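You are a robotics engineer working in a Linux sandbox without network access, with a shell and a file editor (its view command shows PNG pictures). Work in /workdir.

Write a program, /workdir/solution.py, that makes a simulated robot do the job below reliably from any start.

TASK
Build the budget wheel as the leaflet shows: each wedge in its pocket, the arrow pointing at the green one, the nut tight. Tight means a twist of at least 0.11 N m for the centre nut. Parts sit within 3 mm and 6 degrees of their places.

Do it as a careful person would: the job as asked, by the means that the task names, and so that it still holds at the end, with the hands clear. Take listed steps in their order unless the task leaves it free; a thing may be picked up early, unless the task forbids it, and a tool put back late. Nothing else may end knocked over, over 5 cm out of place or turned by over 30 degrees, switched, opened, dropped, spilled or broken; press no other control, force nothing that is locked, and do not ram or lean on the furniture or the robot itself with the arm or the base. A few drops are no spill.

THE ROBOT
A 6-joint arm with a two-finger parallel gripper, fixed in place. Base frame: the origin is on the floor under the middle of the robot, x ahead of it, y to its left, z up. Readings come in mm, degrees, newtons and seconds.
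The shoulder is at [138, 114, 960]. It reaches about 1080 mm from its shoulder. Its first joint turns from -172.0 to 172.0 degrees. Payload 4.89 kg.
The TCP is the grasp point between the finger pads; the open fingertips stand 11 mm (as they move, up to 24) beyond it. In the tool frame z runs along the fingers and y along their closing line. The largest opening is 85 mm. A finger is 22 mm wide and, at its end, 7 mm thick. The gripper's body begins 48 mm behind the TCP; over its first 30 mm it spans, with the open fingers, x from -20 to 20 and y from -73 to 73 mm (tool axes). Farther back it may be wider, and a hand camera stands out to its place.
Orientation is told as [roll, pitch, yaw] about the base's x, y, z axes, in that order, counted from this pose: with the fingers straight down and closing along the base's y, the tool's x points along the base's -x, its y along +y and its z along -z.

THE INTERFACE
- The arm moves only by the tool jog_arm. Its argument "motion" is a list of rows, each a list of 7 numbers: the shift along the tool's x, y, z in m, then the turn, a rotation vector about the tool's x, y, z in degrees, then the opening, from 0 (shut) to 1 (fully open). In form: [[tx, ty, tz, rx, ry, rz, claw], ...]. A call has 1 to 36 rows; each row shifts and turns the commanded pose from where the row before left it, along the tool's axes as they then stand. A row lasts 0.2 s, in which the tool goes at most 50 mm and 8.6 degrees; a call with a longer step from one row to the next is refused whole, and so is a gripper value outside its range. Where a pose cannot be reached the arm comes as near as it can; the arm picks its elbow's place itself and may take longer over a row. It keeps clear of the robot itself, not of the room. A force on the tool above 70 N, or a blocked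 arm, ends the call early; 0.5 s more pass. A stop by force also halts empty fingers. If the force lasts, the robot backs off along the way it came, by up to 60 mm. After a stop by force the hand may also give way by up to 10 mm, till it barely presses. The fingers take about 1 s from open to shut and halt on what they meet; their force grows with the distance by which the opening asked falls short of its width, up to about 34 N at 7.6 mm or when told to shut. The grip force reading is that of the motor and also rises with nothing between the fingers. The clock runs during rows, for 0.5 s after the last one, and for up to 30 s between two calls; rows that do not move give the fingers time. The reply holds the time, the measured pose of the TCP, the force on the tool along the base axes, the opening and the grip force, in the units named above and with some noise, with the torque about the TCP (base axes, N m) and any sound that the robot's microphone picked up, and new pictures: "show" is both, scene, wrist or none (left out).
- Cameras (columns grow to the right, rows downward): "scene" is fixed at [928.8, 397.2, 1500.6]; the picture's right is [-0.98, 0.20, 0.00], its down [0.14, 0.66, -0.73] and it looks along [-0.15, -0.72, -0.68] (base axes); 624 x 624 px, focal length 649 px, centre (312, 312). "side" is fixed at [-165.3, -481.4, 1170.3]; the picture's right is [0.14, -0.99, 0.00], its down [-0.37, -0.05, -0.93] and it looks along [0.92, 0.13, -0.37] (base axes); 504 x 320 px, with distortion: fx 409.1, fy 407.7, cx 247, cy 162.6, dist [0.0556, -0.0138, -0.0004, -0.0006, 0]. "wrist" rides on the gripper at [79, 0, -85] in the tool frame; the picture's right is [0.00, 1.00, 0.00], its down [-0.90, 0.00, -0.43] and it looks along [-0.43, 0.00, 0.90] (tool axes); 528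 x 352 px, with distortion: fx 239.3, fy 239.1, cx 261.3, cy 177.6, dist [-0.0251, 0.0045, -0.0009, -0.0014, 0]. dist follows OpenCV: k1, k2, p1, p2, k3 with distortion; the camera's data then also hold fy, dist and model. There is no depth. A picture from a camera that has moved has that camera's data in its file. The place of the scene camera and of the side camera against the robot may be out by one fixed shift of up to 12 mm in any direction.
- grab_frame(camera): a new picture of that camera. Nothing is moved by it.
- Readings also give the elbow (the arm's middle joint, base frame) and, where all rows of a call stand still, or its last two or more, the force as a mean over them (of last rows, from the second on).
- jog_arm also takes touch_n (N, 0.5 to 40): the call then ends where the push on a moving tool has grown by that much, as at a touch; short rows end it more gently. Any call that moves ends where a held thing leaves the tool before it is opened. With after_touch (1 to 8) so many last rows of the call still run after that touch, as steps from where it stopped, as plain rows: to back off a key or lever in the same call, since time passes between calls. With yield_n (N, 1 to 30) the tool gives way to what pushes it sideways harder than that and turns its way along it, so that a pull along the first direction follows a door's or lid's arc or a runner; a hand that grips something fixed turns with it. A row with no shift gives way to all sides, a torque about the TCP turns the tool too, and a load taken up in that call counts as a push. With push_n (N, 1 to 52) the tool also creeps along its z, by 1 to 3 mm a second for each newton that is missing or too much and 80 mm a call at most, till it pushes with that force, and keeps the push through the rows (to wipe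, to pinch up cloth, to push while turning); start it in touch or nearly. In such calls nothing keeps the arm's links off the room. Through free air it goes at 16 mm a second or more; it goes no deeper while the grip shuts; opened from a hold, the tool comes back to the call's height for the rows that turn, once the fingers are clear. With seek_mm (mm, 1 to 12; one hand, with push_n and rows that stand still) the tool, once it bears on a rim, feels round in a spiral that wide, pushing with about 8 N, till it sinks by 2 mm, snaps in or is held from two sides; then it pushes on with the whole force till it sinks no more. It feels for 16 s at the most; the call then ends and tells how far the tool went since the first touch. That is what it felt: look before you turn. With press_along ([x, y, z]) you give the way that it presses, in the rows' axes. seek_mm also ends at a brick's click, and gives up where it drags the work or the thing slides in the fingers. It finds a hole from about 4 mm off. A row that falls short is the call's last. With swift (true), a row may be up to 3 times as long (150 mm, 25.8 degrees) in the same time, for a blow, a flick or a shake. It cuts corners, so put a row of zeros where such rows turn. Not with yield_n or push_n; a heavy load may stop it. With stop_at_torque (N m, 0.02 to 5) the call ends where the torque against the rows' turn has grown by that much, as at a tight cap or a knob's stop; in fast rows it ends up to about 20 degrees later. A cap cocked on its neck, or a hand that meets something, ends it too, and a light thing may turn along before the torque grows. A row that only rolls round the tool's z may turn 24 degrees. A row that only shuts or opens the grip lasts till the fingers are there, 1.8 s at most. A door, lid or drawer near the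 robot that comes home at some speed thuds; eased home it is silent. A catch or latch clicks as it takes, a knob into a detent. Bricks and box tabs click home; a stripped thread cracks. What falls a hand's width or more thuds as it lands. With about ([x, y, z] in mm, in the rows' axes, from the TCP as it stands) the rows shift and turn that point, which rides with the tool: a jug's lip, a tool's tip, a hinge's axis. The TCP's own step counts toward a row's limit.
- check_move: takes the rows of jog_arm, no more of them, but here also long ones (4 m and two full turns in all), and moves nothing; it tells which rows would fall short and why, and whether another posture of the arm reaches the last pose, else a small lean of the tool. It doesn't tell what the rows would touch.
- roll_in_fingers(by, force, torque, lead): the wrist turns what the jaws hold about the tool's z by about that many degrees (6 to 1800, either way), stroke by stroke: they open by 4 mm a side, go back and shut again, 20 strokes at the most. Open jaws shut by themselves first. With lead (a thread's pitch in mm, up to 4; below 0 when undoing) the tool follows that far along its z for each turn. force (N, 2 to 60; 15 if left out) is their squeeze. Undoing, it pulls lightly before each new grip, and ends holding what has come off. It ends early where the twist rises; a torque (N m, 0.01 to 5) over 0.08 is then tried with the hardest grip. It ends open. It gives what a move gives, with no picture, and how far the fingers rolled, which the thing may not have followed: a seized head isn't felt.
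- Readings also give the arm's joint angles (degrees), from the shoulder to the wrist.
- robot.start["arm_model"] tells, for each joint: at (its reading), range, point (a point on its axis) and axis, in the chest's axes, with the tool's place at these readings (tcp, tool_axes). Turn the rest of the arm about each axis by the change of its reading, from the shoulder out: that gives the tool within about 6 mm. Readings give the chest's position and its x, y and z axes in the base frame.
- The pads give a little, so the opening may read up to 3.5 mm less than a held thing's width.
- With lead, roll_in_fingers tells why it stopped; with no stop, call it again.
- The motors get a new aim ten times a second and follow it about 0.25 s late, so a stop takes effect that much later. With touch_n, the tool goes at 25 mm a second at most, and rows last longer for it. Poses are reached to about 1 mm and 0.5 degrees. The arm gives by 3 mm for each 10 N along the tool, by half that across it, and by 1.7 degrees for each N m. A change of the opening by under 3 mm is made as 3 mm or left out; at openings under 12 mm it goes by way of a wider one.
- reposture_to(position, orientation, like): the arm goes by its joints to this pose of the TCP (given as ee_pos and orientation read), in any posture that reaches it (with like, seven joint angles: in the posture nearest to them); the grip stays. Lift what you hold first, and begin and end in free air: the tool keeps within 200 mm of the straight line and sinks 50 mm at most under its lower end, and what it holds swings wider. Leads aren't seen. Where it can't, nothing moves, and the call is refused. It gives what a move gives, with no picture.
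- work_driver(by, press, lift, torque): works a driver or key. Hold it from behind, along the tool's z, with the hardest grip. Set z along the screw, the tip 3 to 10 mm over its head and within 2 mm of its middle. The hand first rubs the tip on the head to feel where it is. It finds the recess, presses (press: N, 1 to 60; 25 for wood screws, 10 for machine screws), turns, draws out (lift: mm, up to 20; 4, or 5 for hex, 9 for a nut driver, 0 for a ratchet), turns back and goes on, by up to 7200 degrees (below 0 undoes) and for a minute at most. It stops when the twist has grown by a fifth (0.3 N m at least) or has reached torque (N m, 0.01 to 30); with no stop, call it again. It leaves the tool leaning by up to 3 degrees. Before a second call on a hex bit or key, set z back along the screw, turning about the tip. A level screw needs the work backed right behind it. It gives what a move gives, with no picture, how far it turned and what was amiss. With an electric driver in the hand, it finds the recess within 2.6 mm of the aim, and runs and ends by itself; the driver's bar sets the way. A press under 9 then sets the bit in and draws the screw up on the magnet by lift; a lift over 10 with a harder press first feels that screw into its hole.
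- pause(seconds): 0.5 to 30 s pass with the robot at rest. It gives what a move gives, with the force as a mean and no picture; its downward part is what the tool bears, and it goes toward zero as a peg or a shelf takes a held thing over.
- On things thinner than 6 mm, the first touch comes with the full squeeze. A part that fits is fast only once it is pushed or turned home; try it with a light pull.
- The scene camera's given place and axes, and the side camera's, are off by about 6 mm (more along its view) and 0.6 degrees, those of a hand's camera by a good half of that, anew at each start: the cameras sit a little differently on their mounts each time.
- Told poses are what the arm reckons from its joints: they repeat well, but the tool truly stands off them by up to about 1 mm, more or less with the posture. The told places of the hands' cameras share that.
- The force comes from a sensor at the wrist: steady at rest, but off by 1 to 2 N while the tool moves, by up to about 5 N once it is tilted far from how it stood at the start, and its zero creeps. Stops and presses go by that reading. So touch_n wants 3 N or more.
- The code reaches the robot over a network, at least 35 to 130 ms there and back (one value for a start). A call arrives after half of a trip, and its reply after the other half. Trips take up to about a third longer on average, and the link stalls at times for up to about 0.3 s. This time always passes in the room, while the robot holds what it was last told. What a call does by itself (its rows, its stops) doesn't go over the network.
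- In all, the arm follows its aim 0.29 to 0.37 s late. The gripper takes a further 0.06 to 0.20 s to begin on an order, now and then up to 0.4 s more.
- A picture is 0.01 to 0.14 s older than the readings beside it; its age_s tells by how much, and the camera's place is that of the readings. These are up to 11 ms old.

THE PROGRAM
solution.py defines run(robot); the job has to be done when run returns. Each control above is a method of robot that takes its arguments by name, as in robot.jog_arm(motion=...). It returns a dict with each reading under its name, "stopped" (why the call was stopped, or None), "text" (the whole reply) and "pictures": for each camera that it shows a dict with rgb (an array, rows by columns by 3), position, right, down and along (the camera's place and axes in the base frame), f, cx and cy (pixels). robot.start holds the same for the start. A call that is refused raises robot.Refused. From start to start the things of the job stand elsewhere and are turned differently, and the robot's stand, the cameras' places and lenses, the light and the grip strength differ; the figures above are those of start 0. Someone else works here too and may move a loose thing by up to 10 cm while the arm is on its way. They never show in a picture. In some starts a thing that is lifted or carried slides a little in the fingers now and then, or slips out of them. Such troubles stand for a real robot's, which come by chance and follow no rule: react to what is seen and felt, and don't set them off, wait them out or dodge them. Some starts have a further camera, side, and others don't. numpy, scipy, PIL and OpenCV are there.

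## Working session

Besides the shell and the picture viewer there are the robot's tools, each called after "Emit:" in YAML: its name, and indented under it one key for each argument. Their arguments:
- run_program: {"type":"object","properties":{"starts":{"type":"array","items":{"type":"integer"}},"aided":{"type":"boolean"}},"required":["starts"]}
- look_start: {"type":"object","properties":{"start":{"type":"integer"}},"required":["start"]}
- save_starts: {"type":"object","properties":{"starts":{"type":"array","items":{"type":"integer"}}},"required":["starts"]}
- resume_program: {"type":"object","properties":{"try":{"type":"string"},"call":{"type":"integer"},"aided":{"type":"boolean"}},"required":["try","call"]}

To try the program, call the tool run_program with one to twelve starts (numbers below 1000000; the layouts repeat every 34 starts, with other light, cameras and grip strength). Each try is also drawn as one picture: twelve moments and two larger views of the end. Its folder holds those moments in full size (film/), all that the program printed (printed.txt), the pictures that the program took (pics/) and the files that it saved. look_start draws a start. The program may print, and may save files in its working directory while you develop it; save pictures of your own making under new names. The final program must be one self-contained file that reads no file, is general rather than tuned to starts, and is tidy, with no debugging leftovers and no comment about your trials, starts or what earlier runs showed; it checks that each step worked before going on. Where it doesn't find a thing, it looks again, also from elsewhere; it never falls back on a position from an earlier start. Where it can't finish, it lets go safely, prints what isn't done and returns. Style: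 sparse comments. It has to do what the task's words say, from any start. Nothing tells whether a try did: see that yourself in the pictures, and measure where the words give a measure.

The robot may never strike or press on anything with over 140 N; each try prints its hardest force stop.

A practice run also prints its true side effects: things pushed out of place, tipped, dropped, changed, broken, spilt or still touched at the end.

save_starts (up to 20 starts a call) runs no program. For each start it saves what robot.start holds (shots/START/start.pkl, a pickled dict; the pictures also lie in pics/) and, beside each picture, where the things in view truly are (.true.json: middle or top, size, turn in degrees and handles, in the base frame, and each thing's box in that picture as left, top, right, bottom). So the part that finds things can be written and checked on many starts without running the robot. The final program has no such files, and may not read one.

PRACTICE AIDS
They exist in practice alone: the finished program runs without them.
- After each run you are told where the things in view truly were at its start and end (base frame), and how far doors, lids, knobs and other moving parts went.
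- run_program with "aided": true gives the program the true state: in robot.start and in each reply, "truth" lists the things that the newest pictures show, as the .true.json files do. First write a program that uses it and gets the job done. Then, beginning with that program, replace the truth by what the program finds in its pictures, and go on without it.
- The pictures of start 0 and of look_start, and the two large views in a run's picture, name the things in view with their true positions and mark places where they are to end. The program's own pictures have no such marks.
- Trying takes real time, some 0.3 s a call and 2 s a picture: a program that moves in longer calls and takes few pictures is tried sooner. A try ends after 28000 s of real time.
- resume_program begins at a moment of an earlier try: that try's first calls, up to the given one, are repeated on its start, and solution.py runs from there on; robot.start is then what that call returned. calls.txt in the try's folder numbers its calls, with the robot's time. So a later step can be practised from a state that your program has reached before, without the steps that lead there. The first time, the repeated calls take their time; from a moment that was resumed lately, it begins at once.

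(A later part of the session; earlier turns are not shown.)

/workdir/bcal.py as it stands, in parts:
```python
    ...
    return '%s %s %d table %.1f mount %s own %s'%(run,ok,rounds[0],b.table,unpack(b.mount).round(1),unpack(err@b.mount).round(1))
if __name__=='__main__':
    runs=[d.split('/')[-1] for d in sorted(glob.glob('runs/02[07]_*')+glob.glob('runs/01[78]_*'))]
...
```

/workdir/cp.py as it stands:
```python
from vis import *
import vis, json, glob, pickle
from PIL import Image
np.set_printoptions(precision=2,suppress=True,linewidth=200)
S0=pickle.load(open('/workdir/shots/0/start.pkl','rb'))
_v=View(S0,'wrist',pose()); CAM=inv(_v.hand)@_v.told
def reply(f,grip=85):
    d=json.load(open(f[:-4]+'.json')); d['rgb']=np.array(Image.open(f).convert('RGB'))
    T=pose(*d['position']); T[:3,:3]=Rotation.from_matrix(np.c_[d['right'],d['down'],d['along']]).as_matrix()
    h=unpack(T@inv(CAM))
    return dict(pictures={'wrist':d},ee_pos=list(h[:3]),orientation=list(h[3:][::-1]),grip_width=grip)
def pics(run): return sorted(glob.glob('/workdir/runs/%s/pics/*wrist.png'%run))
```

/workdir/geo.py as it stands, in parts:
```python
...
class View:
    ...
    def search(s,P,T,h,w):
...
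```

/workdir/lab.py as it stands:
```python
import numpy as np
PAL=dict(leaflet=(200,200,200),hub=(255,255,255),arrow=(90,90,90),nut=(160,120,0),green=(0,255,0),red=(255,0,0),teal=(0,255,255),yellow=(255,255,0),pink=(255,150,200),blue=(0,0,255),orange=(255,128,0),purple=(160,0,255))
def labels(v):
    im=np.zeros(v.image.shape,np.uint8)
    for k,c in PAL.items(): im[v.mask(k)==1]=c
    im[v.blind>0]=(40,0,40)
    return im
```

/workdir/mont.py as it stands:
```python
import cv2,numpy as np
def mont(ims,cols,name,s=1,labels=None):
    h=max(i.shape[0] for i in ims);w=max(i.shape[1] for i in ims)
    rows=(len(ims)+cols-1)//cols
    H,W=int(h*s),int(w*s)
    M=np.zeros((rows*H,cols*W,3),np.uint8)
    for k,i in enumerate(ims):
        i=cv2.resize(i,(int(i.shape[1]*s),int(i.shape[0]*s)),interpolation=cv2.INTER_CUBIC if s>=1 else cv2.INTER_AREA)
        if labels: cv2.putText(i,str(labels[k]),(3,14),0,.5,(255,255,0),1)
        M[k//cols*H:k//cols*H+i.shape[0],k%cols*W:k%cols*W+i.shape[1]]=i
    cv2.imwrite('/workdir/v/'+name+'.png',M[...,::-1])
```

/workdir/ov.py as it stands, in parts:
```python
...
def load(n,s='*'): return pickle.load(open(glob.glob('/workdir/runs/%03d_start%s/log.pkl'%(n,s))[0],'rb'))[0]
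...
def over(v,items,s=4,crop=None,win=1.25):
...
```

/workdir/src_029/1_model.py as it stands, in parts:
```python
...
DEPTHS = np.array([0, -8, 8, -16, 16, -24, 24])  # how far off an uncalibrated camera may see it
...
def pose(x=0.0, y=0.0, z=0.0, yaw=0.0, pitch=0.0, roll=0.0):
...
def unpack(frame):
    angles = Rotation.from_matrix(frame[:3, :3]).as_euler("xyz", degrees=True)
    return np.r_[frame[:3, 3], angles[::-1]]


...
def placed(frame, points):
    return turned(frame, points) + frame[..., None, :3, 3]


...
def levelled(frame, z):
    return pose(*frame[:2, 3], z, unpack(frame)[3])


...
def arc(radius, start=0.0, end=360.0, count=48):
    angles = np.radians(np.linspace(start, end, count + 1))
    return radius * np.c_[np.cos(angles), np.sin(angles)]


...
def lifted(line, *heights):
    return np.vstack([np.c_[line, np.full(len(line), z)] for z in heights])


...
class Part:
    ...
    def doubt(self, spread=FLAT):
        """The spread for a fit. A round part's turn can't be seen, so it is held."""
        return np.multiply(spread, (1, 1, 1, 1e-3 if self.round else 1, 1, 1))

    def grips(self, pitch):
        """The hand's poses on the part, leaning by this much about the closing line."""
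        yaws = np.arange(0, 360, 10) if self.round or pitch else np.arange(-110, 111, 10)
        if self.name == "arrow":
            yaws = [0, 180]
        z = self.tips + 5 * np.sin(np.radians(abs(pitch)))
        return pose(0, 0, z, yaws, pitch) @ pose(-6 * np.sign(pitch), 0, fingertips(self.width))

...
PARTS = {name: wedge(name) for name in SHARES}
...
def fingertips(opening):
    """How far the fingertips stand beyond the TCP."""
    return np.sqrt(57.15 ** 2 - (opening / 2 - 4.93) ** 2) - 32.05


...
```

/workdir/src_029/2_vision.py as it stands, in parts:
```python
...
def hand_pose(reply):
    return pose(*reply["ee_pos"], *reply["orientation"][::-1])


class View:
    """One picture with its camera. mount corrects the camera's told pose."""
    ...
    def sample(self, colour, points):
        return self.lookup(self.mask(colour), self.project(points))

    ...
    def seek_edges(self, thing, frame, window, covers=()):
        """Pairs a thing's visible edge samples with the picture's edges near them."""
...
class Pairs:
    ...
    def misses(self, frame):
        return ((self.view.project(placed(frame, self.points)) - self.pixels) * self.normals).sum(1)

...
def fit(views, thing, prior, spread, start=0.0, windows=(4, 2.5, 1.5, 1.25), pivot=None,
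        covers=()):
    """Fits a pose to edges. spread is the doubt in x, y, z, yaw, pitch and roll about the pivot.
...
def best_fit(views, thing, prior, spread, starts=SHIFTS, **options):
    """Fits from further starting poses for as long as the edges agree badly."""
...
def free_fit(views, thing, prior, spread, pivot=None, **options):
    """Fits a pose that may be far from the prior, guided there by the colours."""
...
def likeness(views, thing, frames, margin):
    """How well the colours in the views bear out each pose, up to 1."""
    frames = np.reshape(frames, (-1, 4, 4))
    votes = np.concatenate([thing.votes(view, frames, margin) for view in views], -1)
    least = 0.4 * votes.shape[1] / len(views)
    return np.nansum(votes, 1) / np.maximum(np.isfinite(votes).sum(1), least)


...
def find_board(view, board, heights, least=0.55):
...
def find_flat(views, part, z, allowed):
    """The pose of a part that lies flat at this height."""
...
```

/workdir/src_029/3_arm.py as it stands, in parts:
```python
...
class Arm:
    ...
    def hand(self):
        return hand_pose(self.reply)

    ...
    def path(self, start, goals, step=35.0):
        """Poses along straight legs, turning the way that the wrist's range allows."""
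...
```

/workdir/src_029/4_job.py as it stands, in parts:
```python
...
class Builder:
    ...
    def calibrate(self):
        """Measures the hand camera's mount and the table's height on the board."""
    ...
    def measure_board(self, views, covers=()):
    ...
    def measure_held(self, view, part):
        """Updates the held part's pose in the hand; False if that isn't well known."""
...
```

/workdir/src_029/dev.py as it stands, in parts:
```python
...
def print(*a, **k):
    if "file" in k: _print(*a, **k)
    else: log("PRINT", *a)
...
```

```bash
cd /workdir && ./py - <<'EOF'
from cp import *
from mont import mont
fs={int(f.split('/')[-1][:3]):f for f in pics('029_start287482')}
for n in fs:
    if 270<n<=340:
        r=reply(fs[n]); print(n, np.round(r['ee_pos'],1), np.round(r['orientation'],1))
ns=[345,350,369,399,418,422,446,451,471]
mont([np.array(Image.open(fs[n]).convert('RGB')) for n in ns],3,'a',1,ns)
EOF
```

```text
272 [ 569.7 -351.6  839.3] [-0.9  0.2 12.8]
274 [ 451.1 -441.9  840.9] [-0.2 -0.1 21.4]
277 [ 452.8 -441.7  793. ] [ 0.1  0.4 21.9]
283 [ 568.5 -351.1  845.1] [ 0.3  0.1 45.6]
285 [ 568.2 -350.7  821.1] [ 0.3  0.1 45.6]
292 [ 568.3 -350.7  853. ] [ 0.6  0.2 45.4]
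294 [ 569.  -352.8  853.1] [  0.2   0.5 -14.7]
297 [ 568.1 -603.2  846.1] [ -0.2 -15.9 -59.7]
299 [ 543.4 -561.3  880.3] [  -0.    -0.2 -129.6]
301 [ 570.  -605.   880.1] [  0.1   0.2 -59.7]
303 [ 545.4 -559.   879.9] [-0.1 -0.2 10.4]
306 [ 569.9 -605.5  796.2] [ -0.2 -16.  -59.9]
308 [ 571.1 -605.2  846.7] [  0.1 -16.3 -60.5]
312 [ 526.1 -680.2  796.4] [ -0.  -31.8 -39.6]
322 [ 458.7 -638.7  843.2] [ -0.1  -0.1 -70.2]
326 [ 456.9 -638.2  794.5] [  0.2   0.3 -69.7]
331 [ 569.8 -354.8  845.6] [  0.2  -0.  -47.4]
340 [ 541.4 -325.4 1050.8] [  0.2   0.1 -47.4]
```

View /workdir/v/a.png

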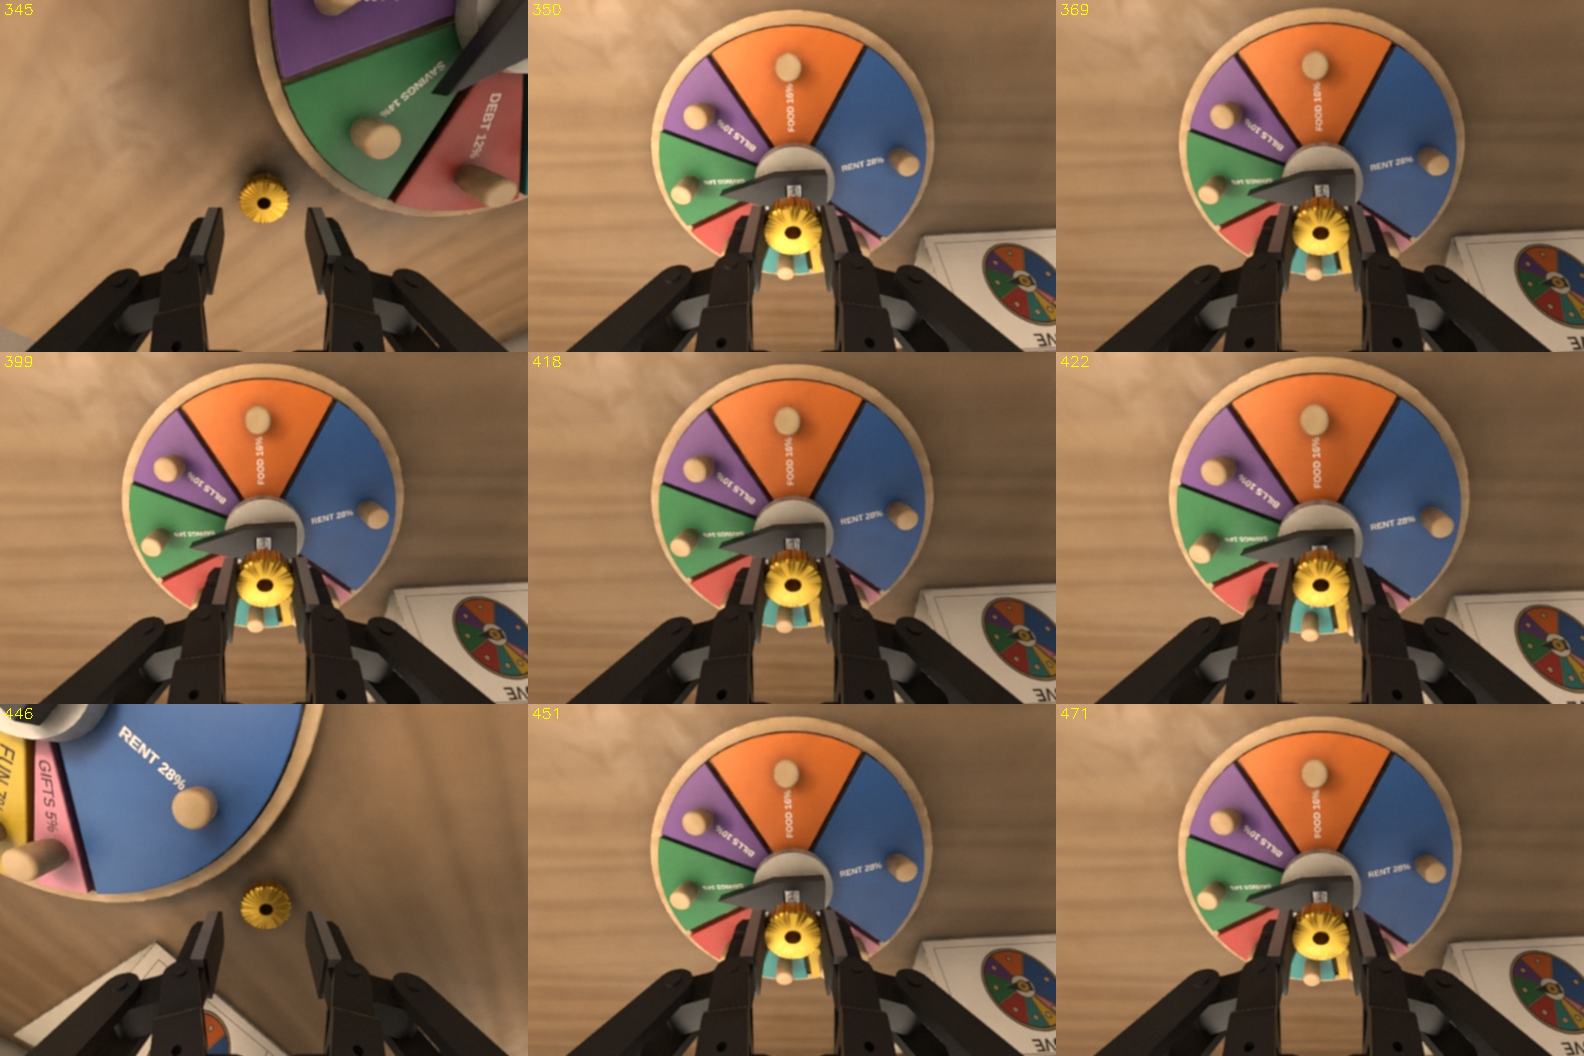

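```bash
cd /workdir && cat > rp.py <<'EOF'
from cp import *
import os
def calib(run):
    c='/tmp/cal_%s.pkl'%run
    fs=pics(run)
    class Rob: start=S0
    b=Builder(Rob)
    if os.path.exists(c):
        b.mount,b.table,b.places['board']=pickle.load(open(c,'rb')); b.heights=[b.table]; return b
    R=[reply(f) for f in fs[:14]]
    k=next(i for i,r in enumerate(R) if i and abs(r['ee_pos'][2]-930)<6)
    it=[0]
    def sight():
        it[0]=0; v=View(R[k-1],'wrist',b.mount); b.places['board']=levelled(find_board(v,b.board,740+DEPTHS),740); b.measure_board([v])
    def look(): it[0]+=1; return View(R[k+it[0]-1],'wrist',b.mount)
    b.sight_board=sight; b.look=look; b.travel=lambda *a:None; b.arm.lift=lambda *a:None
    b.calibrate()
    pickle.dump((b.mount,b.table,b.places['board']),open(c,'wb'))
    return b
EOF
./py - <<'EOF'
from rp import *
from ov import over
from mont import mont
run='029_start287482'
b=calib(run); print(unpack(b.mount),b.table)
fs={int(f.split('/')[-1][:3]):f for f in pics(run)}
part=PARTS['nut']; ims=[]
for n in [331,350,369,399,418,422,451,471]:
    v=View(reply(fs[n],29),'wrist',b.mount)
    b.held=inv(part.grips(0)[0])
    expected=v.hand@b.held
    pads = v.hand @ pose(z=6 - fingertips(part.width))
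    firm, loose = part.doubt((1.5, 0.3, 0.4, 3, 0.3, 0.3)), part.doubt((3, 0.3, 5, 6, 8, 0.5))
    f0,a0=fit([v],part,expected,firm,pivot=pads)
    f,a=best_fit([v],part,expected,firm,pivot=pads)
    g,m=free_fit([v],part,expected,loose,pads)
    print(n,unpack(inv(expected)@f0),round(a0,2),unpack(inv(expected)@f),round(a,2),unpack(inv(expected)@g),round(m,2),b.measure_held(v,part))
    ims+=[over(v,[(part,f)],5,(80,80)),over(v,[(part,g)],5,(80,80))]
mont(ims[:8],4,'a')
EOF
```

```text
[-1.87 -0.5   2.41  0.26  0.03  0.41] 738.7634036133778
331 [-2.19 -0.48 -0.42  0.    0.19  0.06] 0.57 [-2.19 -0.48 -0.42  0.    0.19  0.06] 0.57 [ 1.66 -0.64 -4.78  0.   -1.41 -0.04] 0.93 False
350 [-0.1  -0.21 -0.13 -0.   -0.    0.  ] 0.31 [-2.44 -0.42 -0.42  0.    0.14  0.06] 0.68 [ 4.85 -0.54 -7.94  0.   -5.05 -0.  ] 0.93 False
369 [-2.38 -0.52 -0.25  0.    0.12  0.08] 0.7 [-2.38 -0.52 -0.25  0.    0.12  0.08] 0.7 [ 4.14 -0.59 -6.92  0.   -4.03  0.11] 0.95 False
399 [-1.86 -0.34 -0.36  0.    0.2   0.09] 0.54 [-2.1  -0.53 -0.44  0.    0.2   0.03] 0.57 [ 4.31 -0.66 -7.28 -0.   -3.09 -0.12] 0.98 False
418 [-2.11 -0.57 -0.48  0.    0.17  0.08] 0.68 [-2.15 -0.62 -0.52  0.    0.19  0.04] 0.72 [ 4.38 -0.49 -7.29  0.   -3.7   0.08] 0.93 False
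422 [-1.87 -0.45 -0.45  0.    0.1   0.11] 0.52 [-1.96 -0.39 -0.44  0.    0.08  0.1 ] 0.59 [ 0.63 -0.68 -3.76  0.   -0.28  0.04] 0.9 False
451 [-1.65 -0.13 -0.4   0.    0.05  0.07] 0.44 [-2.43 -0.52 -0.4   0.    0.09  0.03] 0.57 [ 0.98 -0.72 -4.37  0.    0.03 -0.03] 0.9 False
471 [-1.46 -0.61 -0.46  0.    0.23  0.05] 0.82 [-1.46 -0.61 -0.46  0.    0.23  0.05] 0.82 [ 4.22 -0.56 -6.3   0.   -3.51  0.05] 0.98 False
```

View /workdir/v/a.png

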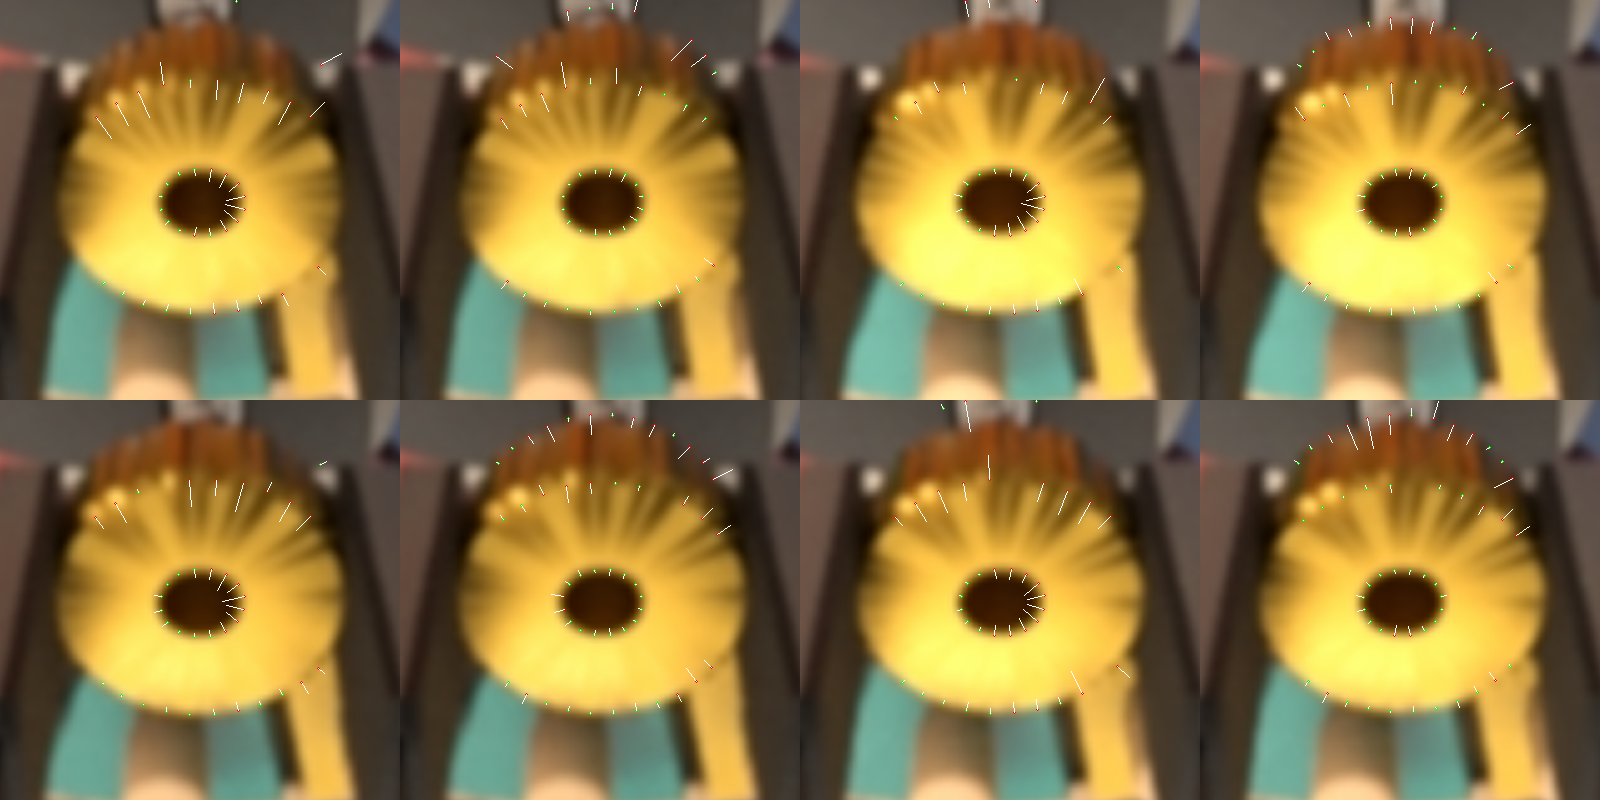

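```bash
cd /workdir && ls runs/029_start287482; ./py - <<'EOF'
from rp import *
run='029_start287482'
b=calib(run); print(unpack(b.mount),b.table,unpack(b.places['board']))
fs={int(f.split('/')[-1][:3]):f for f in pics(run)}
part=PARTS['nut']
for a,c in [(322,326),(342,345),(361,364),(390,393),(409,412),(443,446),(462,465)]:
    va=View(reply(fs[a],60),'wrist',b.mount); vc=View(reply(fs[c],44),'wrist',b.mount)
    r=find_flat([vc],part,b.table,lambda s:norm(s-vc.hand[:2,3])<20)
    fa,aa=best_fit([va],part,r,part.doubt()); fc,ac=best_fit([vc],part,r,part.doubt())
    f,ag=best_fit([va,vc],part,r,part.doubt((5,5,5,1,.05,.05)))
    print(a,unpack(inv(vc.hand)@fa)[:3],round(aa,2),unpack(inv(vc.hand)@fc)[:3],round(ac,2),unpack(inv(vc.hand)@f)[:3],round(ag,2))
EOF
```

```text
calls.txt
film
film.png
pics
printed.txt
solution.py
[-1.87 -0.5   2.41  0.26  0.03  0.41] 738.7634036133778 [ 566.9  -352.64  738.76 -134.89    0.      0.  ]
322 [ -1.62  -0.44 -55.97] 0.87 [ -1.29  -0.5  -56.17] 0.85 [ -0.38  -0.39 -57.7 ] 0.88
342 [ -2.77  -0.74 -56.3 ] 0.94 [ -2.85  -1.06 -56.45] 0.96 [ -1.78  -0.89 -58.23] 0.92
361 [ -2.16  -0.18 -55.77] 0.98 [ -2.48  -0.49 -55.81] 0.87 [ -1.18  -0.29 -57.9 ] 0.95
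390 [ -2.42  -0.63 -56.21] 0.88 [ -1.94  -0.7  -56.45] 0.88 [ -1.33  -0.58 -57.67] 0.84
409 [ -2.85   0.57 -56.17] 0.88 [ -2.52   0.3  -56.35] 0.88 [ -2.07   0.47 -57.23] 0.87
443 [ -2.48   0.24 -55.66] 0.85 [ -2.4    0.36 -55.41] 0.69 [ -3.69   0.34 -53.18] 0.78
462 [ -1.82  -0.98 -55.98] 0.9 [ -1.96  -1.18 -56.  ] 0.88 [ -0.69  -1.16 -58.03] 0.92
```

```bash
cd /workdir && cat > bheld.py <<'EOF'
from rp import *
import multiprocessing as mp
def one(run):
    try: b=calib(run)
    except Exception as e: return run+' '+repr(e)
    fs=pics(run); out=['%s mount %s table %.1f'%(run,unpack(b.mount).round(1),b.table)]
    for name,grip,z in (('hub',56,838.5),('nut',29,845)):
        part=PARTS[name]
        for f in fs[-45:]:
            r=reply(f,grip)
            if abs(r['ee_pos'][2]-z)>4: continue
            v=View(r,'wrist',b.mount)
            expected=v.hand@inv(part.grips(0)[0])
            pts=placed(expected,lifted(arc(part.width*.33,count=12),part.thickness))
            if np.nanmean(v.sample(name,pts))<.8: continue
            pads = v.hand @ pose(z=6 - fingertips(part.width))
            firm, loose = part.doubt((1.5, 0.3, 0.4, 3, 0.3, 0.3)), part.doubt((3, 3, 5, 6, .3, 0.5))
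            g,a=best_fit([v],part,expected,firm,pivot=pads)
            h,m=best_fit([v],part,expected,loose,pivot=pads)
            out.append('   %s %s %s %.2f  %s %.2f'%(name,f[-13:-10],unpack(inv(expected)@g)[:3],a,unpack(inv(expected)@h)[:3],m)); break
    return '\n'.join(out)
if __name__=='__main__':
    runs=[d.split('/')[-1] for d in sorted(glob.glob('runs/02[79]_*'))]
    with mp.Pool(2) as p:
        for l in p.imap(one,runs): print(l,flush=True)
EOF
./py bheld.py
```

```text
027_start103979 mount [ 1.2  0.2  1.8 -0.  -0.  -0.1] table 740.3
   hub 311 [-2.3  -0.27 -0.54] 1.00  [-2.2  -0.27 -0.68] 1.00
027_start182156 mount [ 2.2 -1.4  4.3 -0.3  0.2 -0.1] table 740.3
   hub 281 [-2.14  0.1  -0.74] 0.99  [-2.    0.09 -0.94] 0.99
   nut 337 [-2.17  0.11 -0.42] 0.83  [-0.18  0.09 -2.64] 0.85
027_start243166 mount [ 1.4 -2.3  8.9 -0.2  0.2 -0.2] table 740.1
027_start256620 mount [ 3.  -0.5 -1.   0.2  0.1 -0.2] table 740.2
027_start279794 mount [ 2.9  0.9  2.9  0.3  0.1 -0.3] table 739.8
   hub 308 [-2.62 -0.39 -0.81] 0.99  [-2.39 -0.43 -1.12] 0.99
027_start323603 mount [-2.9 -3.6  2.3 -0.1 -0.2  0.2] table 739.8
   hub 284 [-2.89 -0.17 -0.62] 1.00  [-2.77 -0.17 -0.78] 1.00
   nut 344 [-2.35 -0.19 -0.53] 0.85  [-0.02 -0.16 -3.16] 0.95
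027_start535893 mount [-0.2 -3.5 -8.1 -0.  -0.   0. ] table 740.0
   hub 247 [-2.83 -0.22 -0.65] 0.99  [-2.61 -0.22 -0.95] 0.99
027_start597611 mount [-3.8  2.8  4.   0.3 -0.1  0.2] table 739.5
   hub 264 [-2.78 -0.29 -0.72] 0.99  [-2.64 -0.28 -0.92] 0.99
   nut 309 [-2.73 -0.25 -0.7 ] 0.83  [-1.51 -0.24 -2.37] 0.93
027_start789919 mount [ 2.  -0.8  2.4  0.5 -0.2 -0.1] table 740.4
   hub 280 [-2.21 -0.48 -0.58] 0.99  [-2.08 -0.49 -0.76] 1.00
027_start790465 mount [-4.  -0.3 -4.  -0.2  0.1 -0.3] table 740.6
   hub 298 [-2.   -0.27 -0.39] 1.00  [-1.9  -0.26 -0.53] 1.00
   nut 357 [-1.3  -0.25 -0.42] 0.85  [-0.09 -0.28 -1.87] 0.95
027_start950865 mount [-2.6 -2.5 -5.6  0.2 -0.  -0.2] table 740.2
   hub 295 [-2.87 -0.66 -0.7 ] 0.99  [-2.69 -0.67 -0.96] 0.99
   nut 376 [-2.03 -0.6  -0.26] 0.62  [-0.74 -0.78 -2.09] 0.68
027_start955099 mount [-0.4  5.3 -6.8  0.1  0.5  0.1] table 754.3
   hub 260 [ 0.15 -0.19  0.21] 0.29  [-1.97 -0.31  4.91] 0.47
029_start107942 mount [-3.7 -3.1 -0.6 -0.   0.  -0.3] table 740.5
   hub 285 [-2.59 -0.23 -0.82] 0.99  [-2.28 -0.24 -1.23] 0.99
029_start243166 mount [ 1.4 -2.4  8.9 -0.1  0.2 -0.3] table 740.1
   hub 262 [-2.05 -0.37 -1.5 ] 0.99  [-1.73 -0.38 -1.92] 1.00
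029_start249333 mount [ 1.2 -2.   6.7  0.4  0.4 -0.2] table 740.4
   hub 249 [-2.79 -0.08 -1.2 ] 0.99  [-2.53 -0.08 -1.55] 0.99
   nut 314 [-2.13 -0.13 -0.61] 0.90  [-0.63 -0.19 -2.38] 0.90
029_start286759 mount [ 2.2  0.1  5.7 -0.1  0.4  0.2] table 740.3
   hub 254 [-2.64 -0.26 -0.93] 0.99  [-2.45 -0.27 -1.19] 0.99
029_start287482 mount [-1.9 -0.5  2.4  0.3  0.   0.4] table 738.8
   nut 331 [-2.19 -0.48 -0.42] 0.57  [ 1.28 -0.79 -4.58] 0.93
029_start335366 mount [-0.6 -1.7  1.7  0.1  0.1 -0.2] table 740.4
   hub 268 [-2.51 -0.04 -0.61] 1.00  [-2.31 -0.03 -0.86] 0.99
   nut 326 [-2.   -0.13 -0.51] 0.82  [-0.17 -0.06 -2.7 ] 0.90
029_start342049 mount [-0.5 -1.3  1.2 -0.2 -0.2 -0.1] table 740.5
   hub 260 [-2.75 -0.28 -1.07] 1.00  [-2.46 -0.29 -1.46] 1.00
029_start424309 mount [-3.3  1.4 -2.6  0.3 -0.1  0.3] table 741.0
   hub 279 [-3.1  -0.07 -0.58] 0.99  [-2.97 -0.06 -0.77] 0.99
   nut 372 [-2.55 -0.08 -0.44] 0.76  [-1.14 -0.09 -2.32] 0.92
029_start451419 mount [ 0.1 -1.1 10.2 -0.2  0.2  0.4] table 740.4
   hub 282 [-2.44 -0.41 -0.95] 0.99  [-2.27 -0.41 -1.18] 1.00
   nut 345 [-1.26 -0.43 -0.42] 0.80  [-0.48 -0.56 -1.38] 0.88
029_start702775 mount [ 3.2 -0.7  2.6  0.1  0.  -0. ] table 741.1
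   hub 299 [-2.78 -0.12 -0.42] 1.00  [-2.69 -0.13 -0.54] 1.00
   nut 351 [-1.24 -0.19 -0.49] 0.87  [ 0.19 -0.27 -2.19] 0.85
029_start857194 mount [ 1.8 -0.5 -7.8  0.2  0.1  0.2] table 741.1
   hub 276 [-2.93  0.03 -0.74] 1.00  [-2.74  0.02 -1.01] 1.00
   nut 337 [-2.06  0.03 -0.5 ] 0.89  [-0.81 -0.01 -2.11] 0.92
029_start963896 mount [ 0.1 -5.2  2.2 -0.3  0.2 -0.4] table 741.0
   hub 302 [-2.48 -0.13 -0.74] 1.00  [-2.26 -0.13 -1.02] 1.00
```

```bash
cd /workdir && ./py - <<'EOF'
from rp import *
print(unpack(CAM))
for f in sorted(glob.glob('runs/0[12][3678]_*/log.pkl'))[-14:]:
    L=pickle.load(open(f,'rb'))[0]
    C=[unpack(inv(hand_pose(r))@View(r,'wrist',pose()).told) for s,r in L[:12] if 'wrist' in r['pictures']]
    if C: print(f,np.mean(C,0),np.std(C,0))
for s in range(6):
    S=pickle.load(open('/workdir/shots/%d/start.pkl'%s,'rb')); v=View(S,'wrist',pose()); print(s,unpack(inv(v.hand)@v.told))
EOF
```

```text
[-78.    -0.55  85.5   90.04  -0.01 154.47]
runs/018_start11/log.pkl [-75.97  -0.29  86.52  89.93   0.01 154.44] [0.22 0.13 0.12 0.02 0.06 0.05]
runs/018_start17/log.pkl [-75.7   -0.27  86.65  89.96  -0.   154.47] [0.18 0.22 0.18 0.03 0.03 0.03]
runs/018_start25/log.pkl [-75.88  -0.32  86.59  90.03   0.01 154.5 ] [0.12 0.1  0.09 0.03 0.03 0.04]
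runs/018_start29/log.pkl [-75.74  -0.31  86.53  89.98  -0.06 154.59] [0.16 0.13 0.13 0.03 0.04 0.05]
runs/018_start30/log.pkl [-75.85  -0.29  86.59  90.08  -0.01 154.55] [0.18 0.1  0.11 0.03 0.06 0.04]
runs/018_start31/log.pkl [-75.91  -0.31  86.7   90.04   0.02 154.48] [0.16 0.11 0.14 0.03 0.02 0.05]
runs/018_start32/log.pkl [-75.83  -0.37  86.59  90.05   0.02 154.53] [0.1  0.14 0.15 0.04 0.03 0.02]
runs/018_start33/log.pkl [-75.8   -0.32  86.54  90.05  -0.04 154.51] [0.14 0.14 0.21 0.03 0.05 0.04]
runs/018_start7/log.pkl [-75.77  -0.32  86.56  89.95   0.06 154.5 ] [0.12 0.07 0.21 0.03 0.05 0.08]
runs/026_start1/log.pkl [-75.88  -0.23  86.53  89.99   0.05 154.56] [0.11 0.19 0.14 0.03 0.05 0.05]
runs/026_start12/log.pkl [-75.84  -0.29  86.51  90.02  -0.08 154.5 ] [0.2  0.19 0.14 0.05 0.03 0.04]
runs/026_start6/log.pkl [-75.85  -0.31  86.59  89.93  -0.01 154.49] [0.19 0.15 0.11 0.03 0.02 0.03]
runs/028_start60331/log.pkl [-75.96  -0.23  86.49  89.91  -0.03 154.46] [0.15 0.07 0.12 0.02 0.03 0.02]
0 [-78.    -0.55  85.5   90.04  -0.01 154.47]
1 [-75.65  -0.42  86.53  89.97  -0.   154.66]
2 [-75.5   -0.38  86.5   89.98  -0.   154.54]
3 [-75.5   -0.42  86.74  90.    -0.14 154.53]
4 [-75.85  -0.25  86.57  89.96  -0.13 154.55]
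5 [-76.8   -0.38  85.9   90.03   0.02 154.54]
```

```bash
cd /workdir && sed -i "s/^_v=View(S0,'wrist',pose()); CAM=.*/CAM=pose(-75.85,-0.3,86.57,90,0,154.5)/" cp.py && cat > bheld.py <<'EOF'
from rp import *
import multiprocessing as mp
def one(run):
    try: b=calib(run)
    except Exception as e: return run+' '+repr(e)
    fs=pics(run); out=[]
    part=PARTS['nut']
    for f in fs[-8:] if '287482' not in run else fs[-40:]:
        r=reply(f,29)
        if not 830<r['ee_pos'][2]<852: continue
        v=View(r,'wrist',b.mount)
        expected=v.hand@inv(part.grips(0)[0])
        lk=likeness([v],part,expected,3)[0]
        pts=placed(expected,lifted(arc(9,count=12),part.thickness))
        if np.nanmean(v.sample('nut',pts))<.4: continue
        pads = v.hand @ pose(z=6 - fingertips(part.width))
        s='%s %s lk %.2f'%(run,f[-13:-10],lk)
        for sp in ((1.5, 0.3, 0.4, 3, 0.3, 0.3),(1.5, 0.6, 0.4, 3, 0.3, 0.3)):
            g,a=best_fit([v],part,expected,part.doubt(sp),pivot=pads)
            s+='  %s %.2f'%(unpack(inv(expected)@g)[:2].round(1),a)
        p=v.seek_edges(part,g,1.5); m=p.misses(g); rad=norm(p.points[:,:2],axis=1)
        hole=rad<6; top=~hole&(p.points[:,2]>8); base=~hole&~top
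        s+='  hole %.2f±%.2f front %.2f back %.2f base %.2f'%(m[hole].mean(),m[hole].std(),np.median(m[top&(p.points[:,0]<0)]),np.median(m[top&(p.points[:,0]>0)]),np.median(m[base]) if base.any() else 9)
        out.append(s)
    return '\n'.join(out)
if __name__=='__main__':
    runs=[d.split('/')[-1] for d in sorted(glob.glob('runs/02[079]_*'))]
    with mp.Pool(2) as p:
        for l in p.imap(one,runs):
            if l: print(l,flush=True)
EOF
./py bheld.py 2>&1 | grep -v Warn
```

```text
020_start11236 341 lk 0.91  [ 0.8 -0.1] 0.90  [ 0.8 -0.1] 0.90  hole 0.02±0.06 front 0.44 back 0.30 base -0.44
020_start11236 345 lk 0.86  [ 0.9 -0.1] 0.90  [ 0.9 -0.1] 0.93  hole 0.01±0.10 front 0.46 back 0.27 base 0.37
020_start20417 321 lk 1.00  [0.3 0.2] 0.95  [0.3 0.3] 0.95  hole 0.28±0.16 front 0.21 back 0.32 base -0.35
020_start20417 325 lk 1.00  [0.3 0.2] 0.90  [0.3 0.2] 0.87  hole 0.27±0.12 front 0.22 back 0.28 base 0.23
020_start31562 309 lk 0.64  [ 0.5 -0.2] 0.93  [ 0.4 -0.3] 0.95  hole 0.06±0.11 front 0.30 back 0.15 base 0.20
020_start31562 312 lk 0.55  [ 0.6 -0.2] 0.93  [ 0.6 -0.2] 0.93  hole 0.06±0.12 front 0.20 back 0.28 base 1.24
020_start3400 343 lk 0.68  [-0.1  0.1] 0.93  [-0.1  0.1] 0.93  hole 0.13±0.12 front 0.29 back 0.23 base -0.16
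020_start3400 345 lk 0.68  [-0.1  0.1] 0.97  [-0.1  0.1] 0.97  hole 0.11±0.12 front 0.25 back 0.22 base 0.04
020_start45879 335 lk 1.00  [0.9 0. ] 0.90  [0.8 0. ] 0.92  hole -0.20±0.10 front 0.16 back 0.08 base 0.36
020_start45879 338 lk 1.00  [0.9 0. ] 0.95  [0.9 0. ] 0.95  hole -0.18±0.14 front 0.04 back 0.04 base 0.62
020_start5104 375 lk 0.59  [1.1 0.1] 0.95  [1.  0.1] 0.95  hole -0.06±0.10 front 0.26 back 0.13 base 0.22
020_start5104 378 lk 0.55  [0.8 0.1] 0.93  [0.8 0.1] 0.93  hole -0.18±0.09 front 0.41 back -0.06 base -0.43
020_start60331 325 lk 0.68  [0.6 0.3] 0.92  [0.6 0.3] 0.92  hole -0.09±0.10 front 0.08 back 0.13 base 0.00
020_start60331 327 lk 0.59  [0.7 0.3] 0.95  [0.7 0.3] 0.95  hole -0.11±0.11 front 0.29 back 0.23 base 0.58
020_start7010 Trouble('the hand camera could not be calibrated')
020_start77148 373 lk 0.62  [ 0.6 -0. ] 0.95  [ 0.5 -0. ] 0.95  hole 0.06±0.10 front 0.48 back 0.25 base 0.08
020_start77148 376 lk 0.62  [0.5 0. ] 0.90  [0.5 0. ] 0.90  hole 0.03±0.09 front 0.38 back 0.25 base -0.25
020_start9023 485 lk 0.95  [-0.1 -0.1] 0.87  [-0.1 -0.1] 0.87  hole 0.06±0.11 front 0.60 back 0.43 base 0.25
020_start9023 487 lk 1.00  [-0.3 -0.1] 0.90  [-0.4 -0.1] 0.92  hole 0.02±0.22 front 0.66 back 0.33 base -0.25
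027_start103979 362 lk 0.41  [-0.3 -0.1] 0.90  [-0.3 -0.2] 0.88  hole 0.04±0.08 front 0.52 back 0.25 base -0.23
027_start103979 365 lk 0.41  [-0.2 -0.1] 0.90  [-0.2 -0.2] 0.90  hole 0.03±0.10 front 0.44 back 0.27 base 0.53
027_start182156 337 lk 0.68  [0.6 0.3] 0.85  [0.6 0.3] 0.85  hole 0.18±0.09 front 0.41 back 0.29 base 0.01
027_start182156 339 lk 0.68  [0.7 0.3] 0.85  [0.7 0.3] 0.85  hole 0.17±0.10 front 0.38 back 0.33 base 0.42
027_start256620 350 lk 0.45  [-0.3 -0. ] 0.95  [-0.3 -0. ] 0.95  hole -0.13±0.14 front 0.45 back 0.22 base -0.86
027_start256620 353 lk 0.36  [-0.1 -0. ] 0.95  [-0.2  0. ] 0.95  hole -0.08±0.16 front 0.43 back 0.36 base 0.96
027_start279794 378 lk 0.45  [ 0.  -0.2] 0.87  [-0.  -0.3] 0.87  hole -0.34±0.14 front 0.04 back 0.06 base -0.33
027_start279794 380 lk 0.45  [ 0.1 -0.1] 0.92  [ 0.2 -0.1] 0.90  hole -0.32±0.18 front -0.02 back 0.12 base 1.00
027_start323603 344 lk 1.00  [ 0.4 -0. ] 0.85  [ 0.4 -0. ] 0.85  hole 0.10±0.12 front 0.66 back 0.32 base 0.35
027_start323603 346 lk 1.00  [0.5 0. ] 0.90  [0.5 0. ] 0.90  hole 0.05±0.10 front 0.60 back 0.30 base 0.30
027_start535893 309 lk 0.45  [ 0.4 -0. ] 0.88  [ 0.4 -0. ] 0.88  hole -0.41±0.09 front 0.40 back 0.19 base 0.22
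027_start535893 312 lk 0.36  [0.4 0. ] 0.88  [0.4 0.1] 0.90  hole -0.40±0.21 front 0.14 back 0.23 base 0.41
027_start597611 309 lk 0.91  [-0.1 -0.1] 0.88  [-0.1 -0.1] 0.85  hole 0.08±0.06 front 0.19 back 0.34 base 0.20
027_start597611 311 lk 0.82  [-0.1 -0.1] 0.88  [-0.1 -0.1] 0.88  hole 0.09±0.07 front 0.16 back 0.39 base 0.64
027_start789919 345 lk 0.41  [ 0.  -0.3] 0.92  [-0.  -0.3] 0.92  hole -0.02±0.15 front 0.21 back 0.07 base 0.78
027_start789919 347 lk 0.59  [-0.1 -0.3] 0.90  [-0.  -0.4] 0.92  hole 0.04±0.15 front 0.22 back 0.16 base -0.50
027_start790465 357 lk 0.68  [ 1.4 -0.1] 0.90  [ 1.4 -0.1] 0.90  hole 0.15±0.11 front 0.27 back 0.20 base 0.89
027_start790465 360 lk 0.86  [ 1.2 -0. ] 0.93  [ 1.2 -0.1] 0.90  hole 0.18±0.10 front 0.41 back 0.20 base -0.68
027_start950865 376 lk 0.73  [ 0.6 -0.4] 0.69  [ 0.7 -0.6] 0.69  hole -0.22±0.15 front 0.27 back -0.45 base 0.10
027_start950865 379 lk 0.59  [ 0.6 -0.5] 0.74  [ 0.6 -0.6] 0.79  hole -0.22±0.12 front 1.00 back -0.49 base -0.12
027_start955099 323 lk 0.14  [1.2 0.1] 0.59  [-3.5 -0.5] 0.64  hole 0.46±0.63 front -0.05 back -0.03 base -0.39
027_start955099 327 lk 0.05  [-3.1 -0.5] 0.54  [ 3.2 -0.7] 0.59  hole -0.13±0.77 front 0.51 back 0.10 base -0.13
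027_start955099 333 lk 0.05  [ 3.4 -0.2] 0.53  [ 1.5 -1.3] 0.62  hole -0.00±0.68 front 0.52 back -0.03 base 0.15
027_start955099 339 lk 0.09  [ 3.4 -0.1] 0.53  [-3.3 -0.5] 0.56  hole 0.07±0.53 front -0.72 back -0.07 base -0.49
029_start107942 329 lk 0.50  [ 0.9 -0.1] 0.93  [ 0.8 -0.2] 0.88  hole -0.31±0.23 front 0.19 back 0.07 base 0.27
029_start107942 332 lk 0.68  [ 0.9 -0.2] 0.93  [ 1.  -0.2] 0.90  hole -0.33±0.27 front 0.16 back 0.23 base 1.10
029_start243166 324 lk 0.64  [ 0.9 -0.2] 0.93  [ 1.  -0.3] 0.95  hole 0.02±0.13 front 0.56 back 0.38 base 0.04
029_start243166 326 lk 0.55  [ 1.1 -0.2] 0.97  [ 1.1 -0.2] 0.97  hole -0.14±0.18 front 0.38 back 0.32 base -0.44
029_start249333 314 lk 0.91  [ 0.5 -0. ] 0.93  [ 0.5 -0. ] 0.93  hole 0.11±0.11 front 0.34 back 0.27 base 0.30
029_start249333 317 lk 0.86  [0.7 0. ] 0.93  [0.7 0. ] 0.93  hole 0.10±0.12 front 0.20 back 0.23 base 0.35
029_start286759 306 lk 0.45  [ 1.  -0.2] 0.93  [ 1.1 -0.2] 0.93  hole 0.19±0.18 front 0.33 back 0.21 base 0.61
029_start286759 309 lk 0.36  [ 1.1 -0.2] 0.95  [ 1.1 -0.2] 0.95  hole 0.16±0.18 front 0.31 back 0.21 base 0.34
029_start287482 331 lk 0.86  [ 0.6 -0.4] 0.68  [ 0.4 -0.6] 0.78  hole -0.34±0.21 front 0.58 back 0.02 base 0.34
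029_start287482 350 lk 0.64  [ 0.5 -0.4] 0.80  [ 0.5 -0.6] 0.83  hole -0.32±0.11 front 0.35 back 0.17 base 1.21
029_start287482 369 lk 0.91  [ 0.6 -0.5] 0.80  [ 0.6 -0.7] 0.78  hole -0.23±0.12 front 0.29 back 0.12 base 0.35
029_start287482 399 lk 0.86  [ 0.8 -0.4] 0.75  [ 0.8 -0.6] 0.75  hole -0.31±0.14 front 0.72 back 0.21 base 0.23
029_start287482 418 lk 0.86  [ 0.7 -0.5] 0.80  [ 0.6 -0.6] 0.80  hole -0.28±0.13 front 0.68 back 0.16 base -0.08
029_start287482 422 lk 0.86  [ 0.8 -0.5] 0.78  [ 0.8 -0.6] 0.75  hole -0.31±0.12 front 0.39 back 0.17 base 0.58
029_start287482 451 lk 0.86  [ 0.4 -0.4] 0.57  [ 0.4 -0.6] 0.65  hole -0.38±0.28 front 0.83 back 0.17 base 0.75
029_start287482 471 lk 0.86  [ 1.3 -0.5] 0.88  [ 1.3 -0.6] 0.83  hole -0.21±0.14 front 0.38 back 0.03 base 0.66
029_start335366 326 lk 0.82  [0.7 0.1] 0.90  [0.8 0.1] 0.83  hole -0.07±0.10 front 0.34 back 0.14 base -0.46
029_start335366 328 lk 0.73  [0.7 0.1] 0.83  [0.6 0.2] 0.79  hole -0.12±0.09 front 0.69 back 0.25 base -0.50
029_start342049 305 lk 0.64  [ 0.5 -0.1] 0.95  [ 0.4 -0.1] 0.95  hole 0.18±0.11 front 0.48 back 0.19 base -0.30
029_start342049 307 lk 0.68  [ 0.6 -0.1] 0.95  [ 0.6 -0.1] 0.95  hole 0.18±0.11 front 0.37 back 0.27 base 1.08
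029_start424309 372 lk 0.77  [0.1 0.1] 0.90  [0.1 0.1] 0.92  hole 0.23±0.08 front 0.41 back 0.31 base 0.33
029_start424309 374 lk 0.77  [0.2 0.1] 0.95  [0.2 0.1] 0.95  hole 0.23±0.09 front 0.39 back 0.40 base 0.60
029_start451419 345 lk 1.00  [ 1.4 -0.3] 0.93  [ 1.4 -0.3] 0.90  hole 0.41±0.15 front 0.22 back 0.34 base 0.41
029_start451419 348 lk 1.00  [ 1.6 -0.3] 0.95  [ 1.5 -0.3] 0.88  hole 0.38±0.15 front 0.13 back 0.43 base 0.56
029_start702775 351 lk 0.73  [ 1.5 -0. ] 0.88  [ 1.5 -0.1] 0.88  hole 0.05±0.09 front 0.16 back 0.16 base 0.95
029_start702775 353 lk 0.68  [ 1.4 -0.1] 0.88  [ 1.4 -0.1] 0.88  hole 0.02±0.10 front 0.29 back 0.25 base 0.50
029_start857194 337 lk 0.59  [0.6 0.2] 0.92  [0.6 0.2] 0.92  hole 0.12±0.13 front 0.47 back 0.20 base 0.56
029_start857194 339 lk 0.45  [0.7 0.2] 0.92  [0.6 0.2] 0.92  hole 0.09±0.15 front 0.44 back 0.17 base 0.73
029_start857194 345 lk 0.73  [-0.   0.2] 0.92  [-0.   0.2] 0.92  hole 0.21±0.08 front -0.04 back -0.06 base 0.26
029_start963896 362 lk 0.59  [1.  0.1] 0.88  [1.  0.1] 0.90  hole -0.35±0.10 front 0.34 back 0.13 base -0.22
029_start963896 364 lk 0.50  [0.9 0. ] 0.88  [0.8 0.1] 0.88  hole -0.42±0.12 front 0.63 back -0.04 base -0.34
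```

```bash
cd /workdir && ./py - <<'EOF'
import glob,re,numpy as np
for name in ('nut','hub','arrow'):
    D=[]
    for f in sorted(glob.glob('runs/01[3-9]*/out.txt')+glob.glob('runs/02*/out.txt')):
        L=open(f).read().split('\n')
        for i,l in enumerate(L):
            m=re.search(r'(take|grasp|grasp_upright) %s \[([^\]]*)\]'%name,l)
            if m:
                a=np.array(m.group(2).split(),float)
                for k in L[i+1:i+4]:
                    n=re.search(r'measure_held (\w+) (\[[^\]]*\]) \[([^\]]*)\]',k)
                    if n:
                        D.append('%s %s %s'%((np.array(n.group(3).split(),float)-a)[[0,2]].round(1),n.group(2),n.group(1)[0])); break
    print(name,len(D)); print(' | '.join(D))
EOF
```

```text
nut 27
[ 0.9 -0.2] [0.93] T | [ 0.6 -0.1] [0.83, 0.85] T | [ 0.4 -0.3] [0.93] T | [ 0.4 -0.2] [0.88] T | [-0.2 -0.2] [0.93] T | [ 0.3 -0.3] [0.88] T | [ 0.8 -0.4] [0.83, 0.9] T | [ 0.2 -0.3] [0.95] T | [ 0.9 -0.3] [0.95] T | [ 6.1 -9.4] [0.62, 0.95] F | [ 0.3 -0.3] [0.93] T | [ 0.6 -0.3] [0.9] T | [ 0.5 -0.3] [0.9] T | [ 0.1 -0.4] [0.9] T | [ 0.9 -0.4] [0.93] T | [ 0.1 -0.4] [0.88] T | [ 0.  -0.1] [0.9] T | [ 0.6 -0.4] [0.88] T | [ 0.8 -0.2] [0.88] T | [ 0.4 -0.3] [0.83, 0.93] T | [ 4.9 -5.2] [0.83, 0.95] F | [ 0.7 -0.3] [0.92] T | [ 0.6 -0.4] [0.97] T | [ 0.4 -0.2] [0.85] T | [ 0.3 -0.3] [0.93] T | [ 0.6 -0.3] [0.9] T | [ 0.1 -0.4] [0.9] T
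hub 29
[-0.2 -0.1] [0.99] T | [-0.5 -0.1] [1.0] T | [-0.1 -0.2] [0.99] T | [-0.1 -0. ] [1.0] T | [0.3 0. ] [0.99] T | [0.1 0.2] [1.0] T | [-0.2 -0. ] [0.97] T | [0.1 0.1] [0.99] T | [0.5 0.3] [1.0] T | [0.2 0.1] [1.0] T | [-0.3  0.1] [1.0] T | [0.4 0.1] [0.99] T | [-0.3  6.2] [0.42, 0.99] F | [0.2 0.5] [1.0] T | [0.5 0.5] [0.97] T | [-0.4 -0.1] [1.0] T | [0.1 0.2] [0.99] T | [ 0.1 -0.2] [0.96] T | [-0.   0.2] [0.99] T | [-0.1 -0. ] [0.99] T | [-0.4 -0.2] [1.0] T | [-0.3 -0.2] [1.0] T | [ 0.2 -0.1] [1.0] T | [ 0.1 -0. ] [1.0] T | [0.1 0.2] [0.97] T | [0.4 0.3] [0.97] T | [-0.2 -0.1] [0.99] T | [0.2 0. ] [1.0] T | [ 0.2 -0.1] [1.0] T
arrow 24
[ 0.3 -0.1] [0.84, 0.91] T | [-0.1  0.1] [0.93] T | [-0.5 -0.4] [0.93] T | [-0.2 -0.4] [0.94] T | [ 0.4 -0.3] [0.87] T | [ 0.1 -0.2] [0.91] T | [ 0.5 -0.2] [0.79, 0.82] T | [0.1 0. ] [0.91] T | [-0.1 -0.4] [0.93] T | [-0.2  0.2] [0.91] T | [ 0.2 -0.2] [0.87] T | [-0.1  0.2] [0.9] T | [ 0.1 -0.2] [0.81, 0.84] T | [-0.4 -0.3] [0.94] T | [0.1 0.2] [0.94] T | [-0.  -0.4] [0.74, 0.79] T | [0.7 0. ] [0.84, 0.83] T | [ 0.  -0.6] [0.93] T | [ 0.7 -0.2] [0.89] T | [ 0.2 -0.5] [0.79, 0.78] T | [-0.1  0. ] [0.82, 0.88] T | [-0.4  0.2] [0.88] T | [ 0.7 -0.5] [0.96] T | [-0.   0.2] [0.82, 0.88] T
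```

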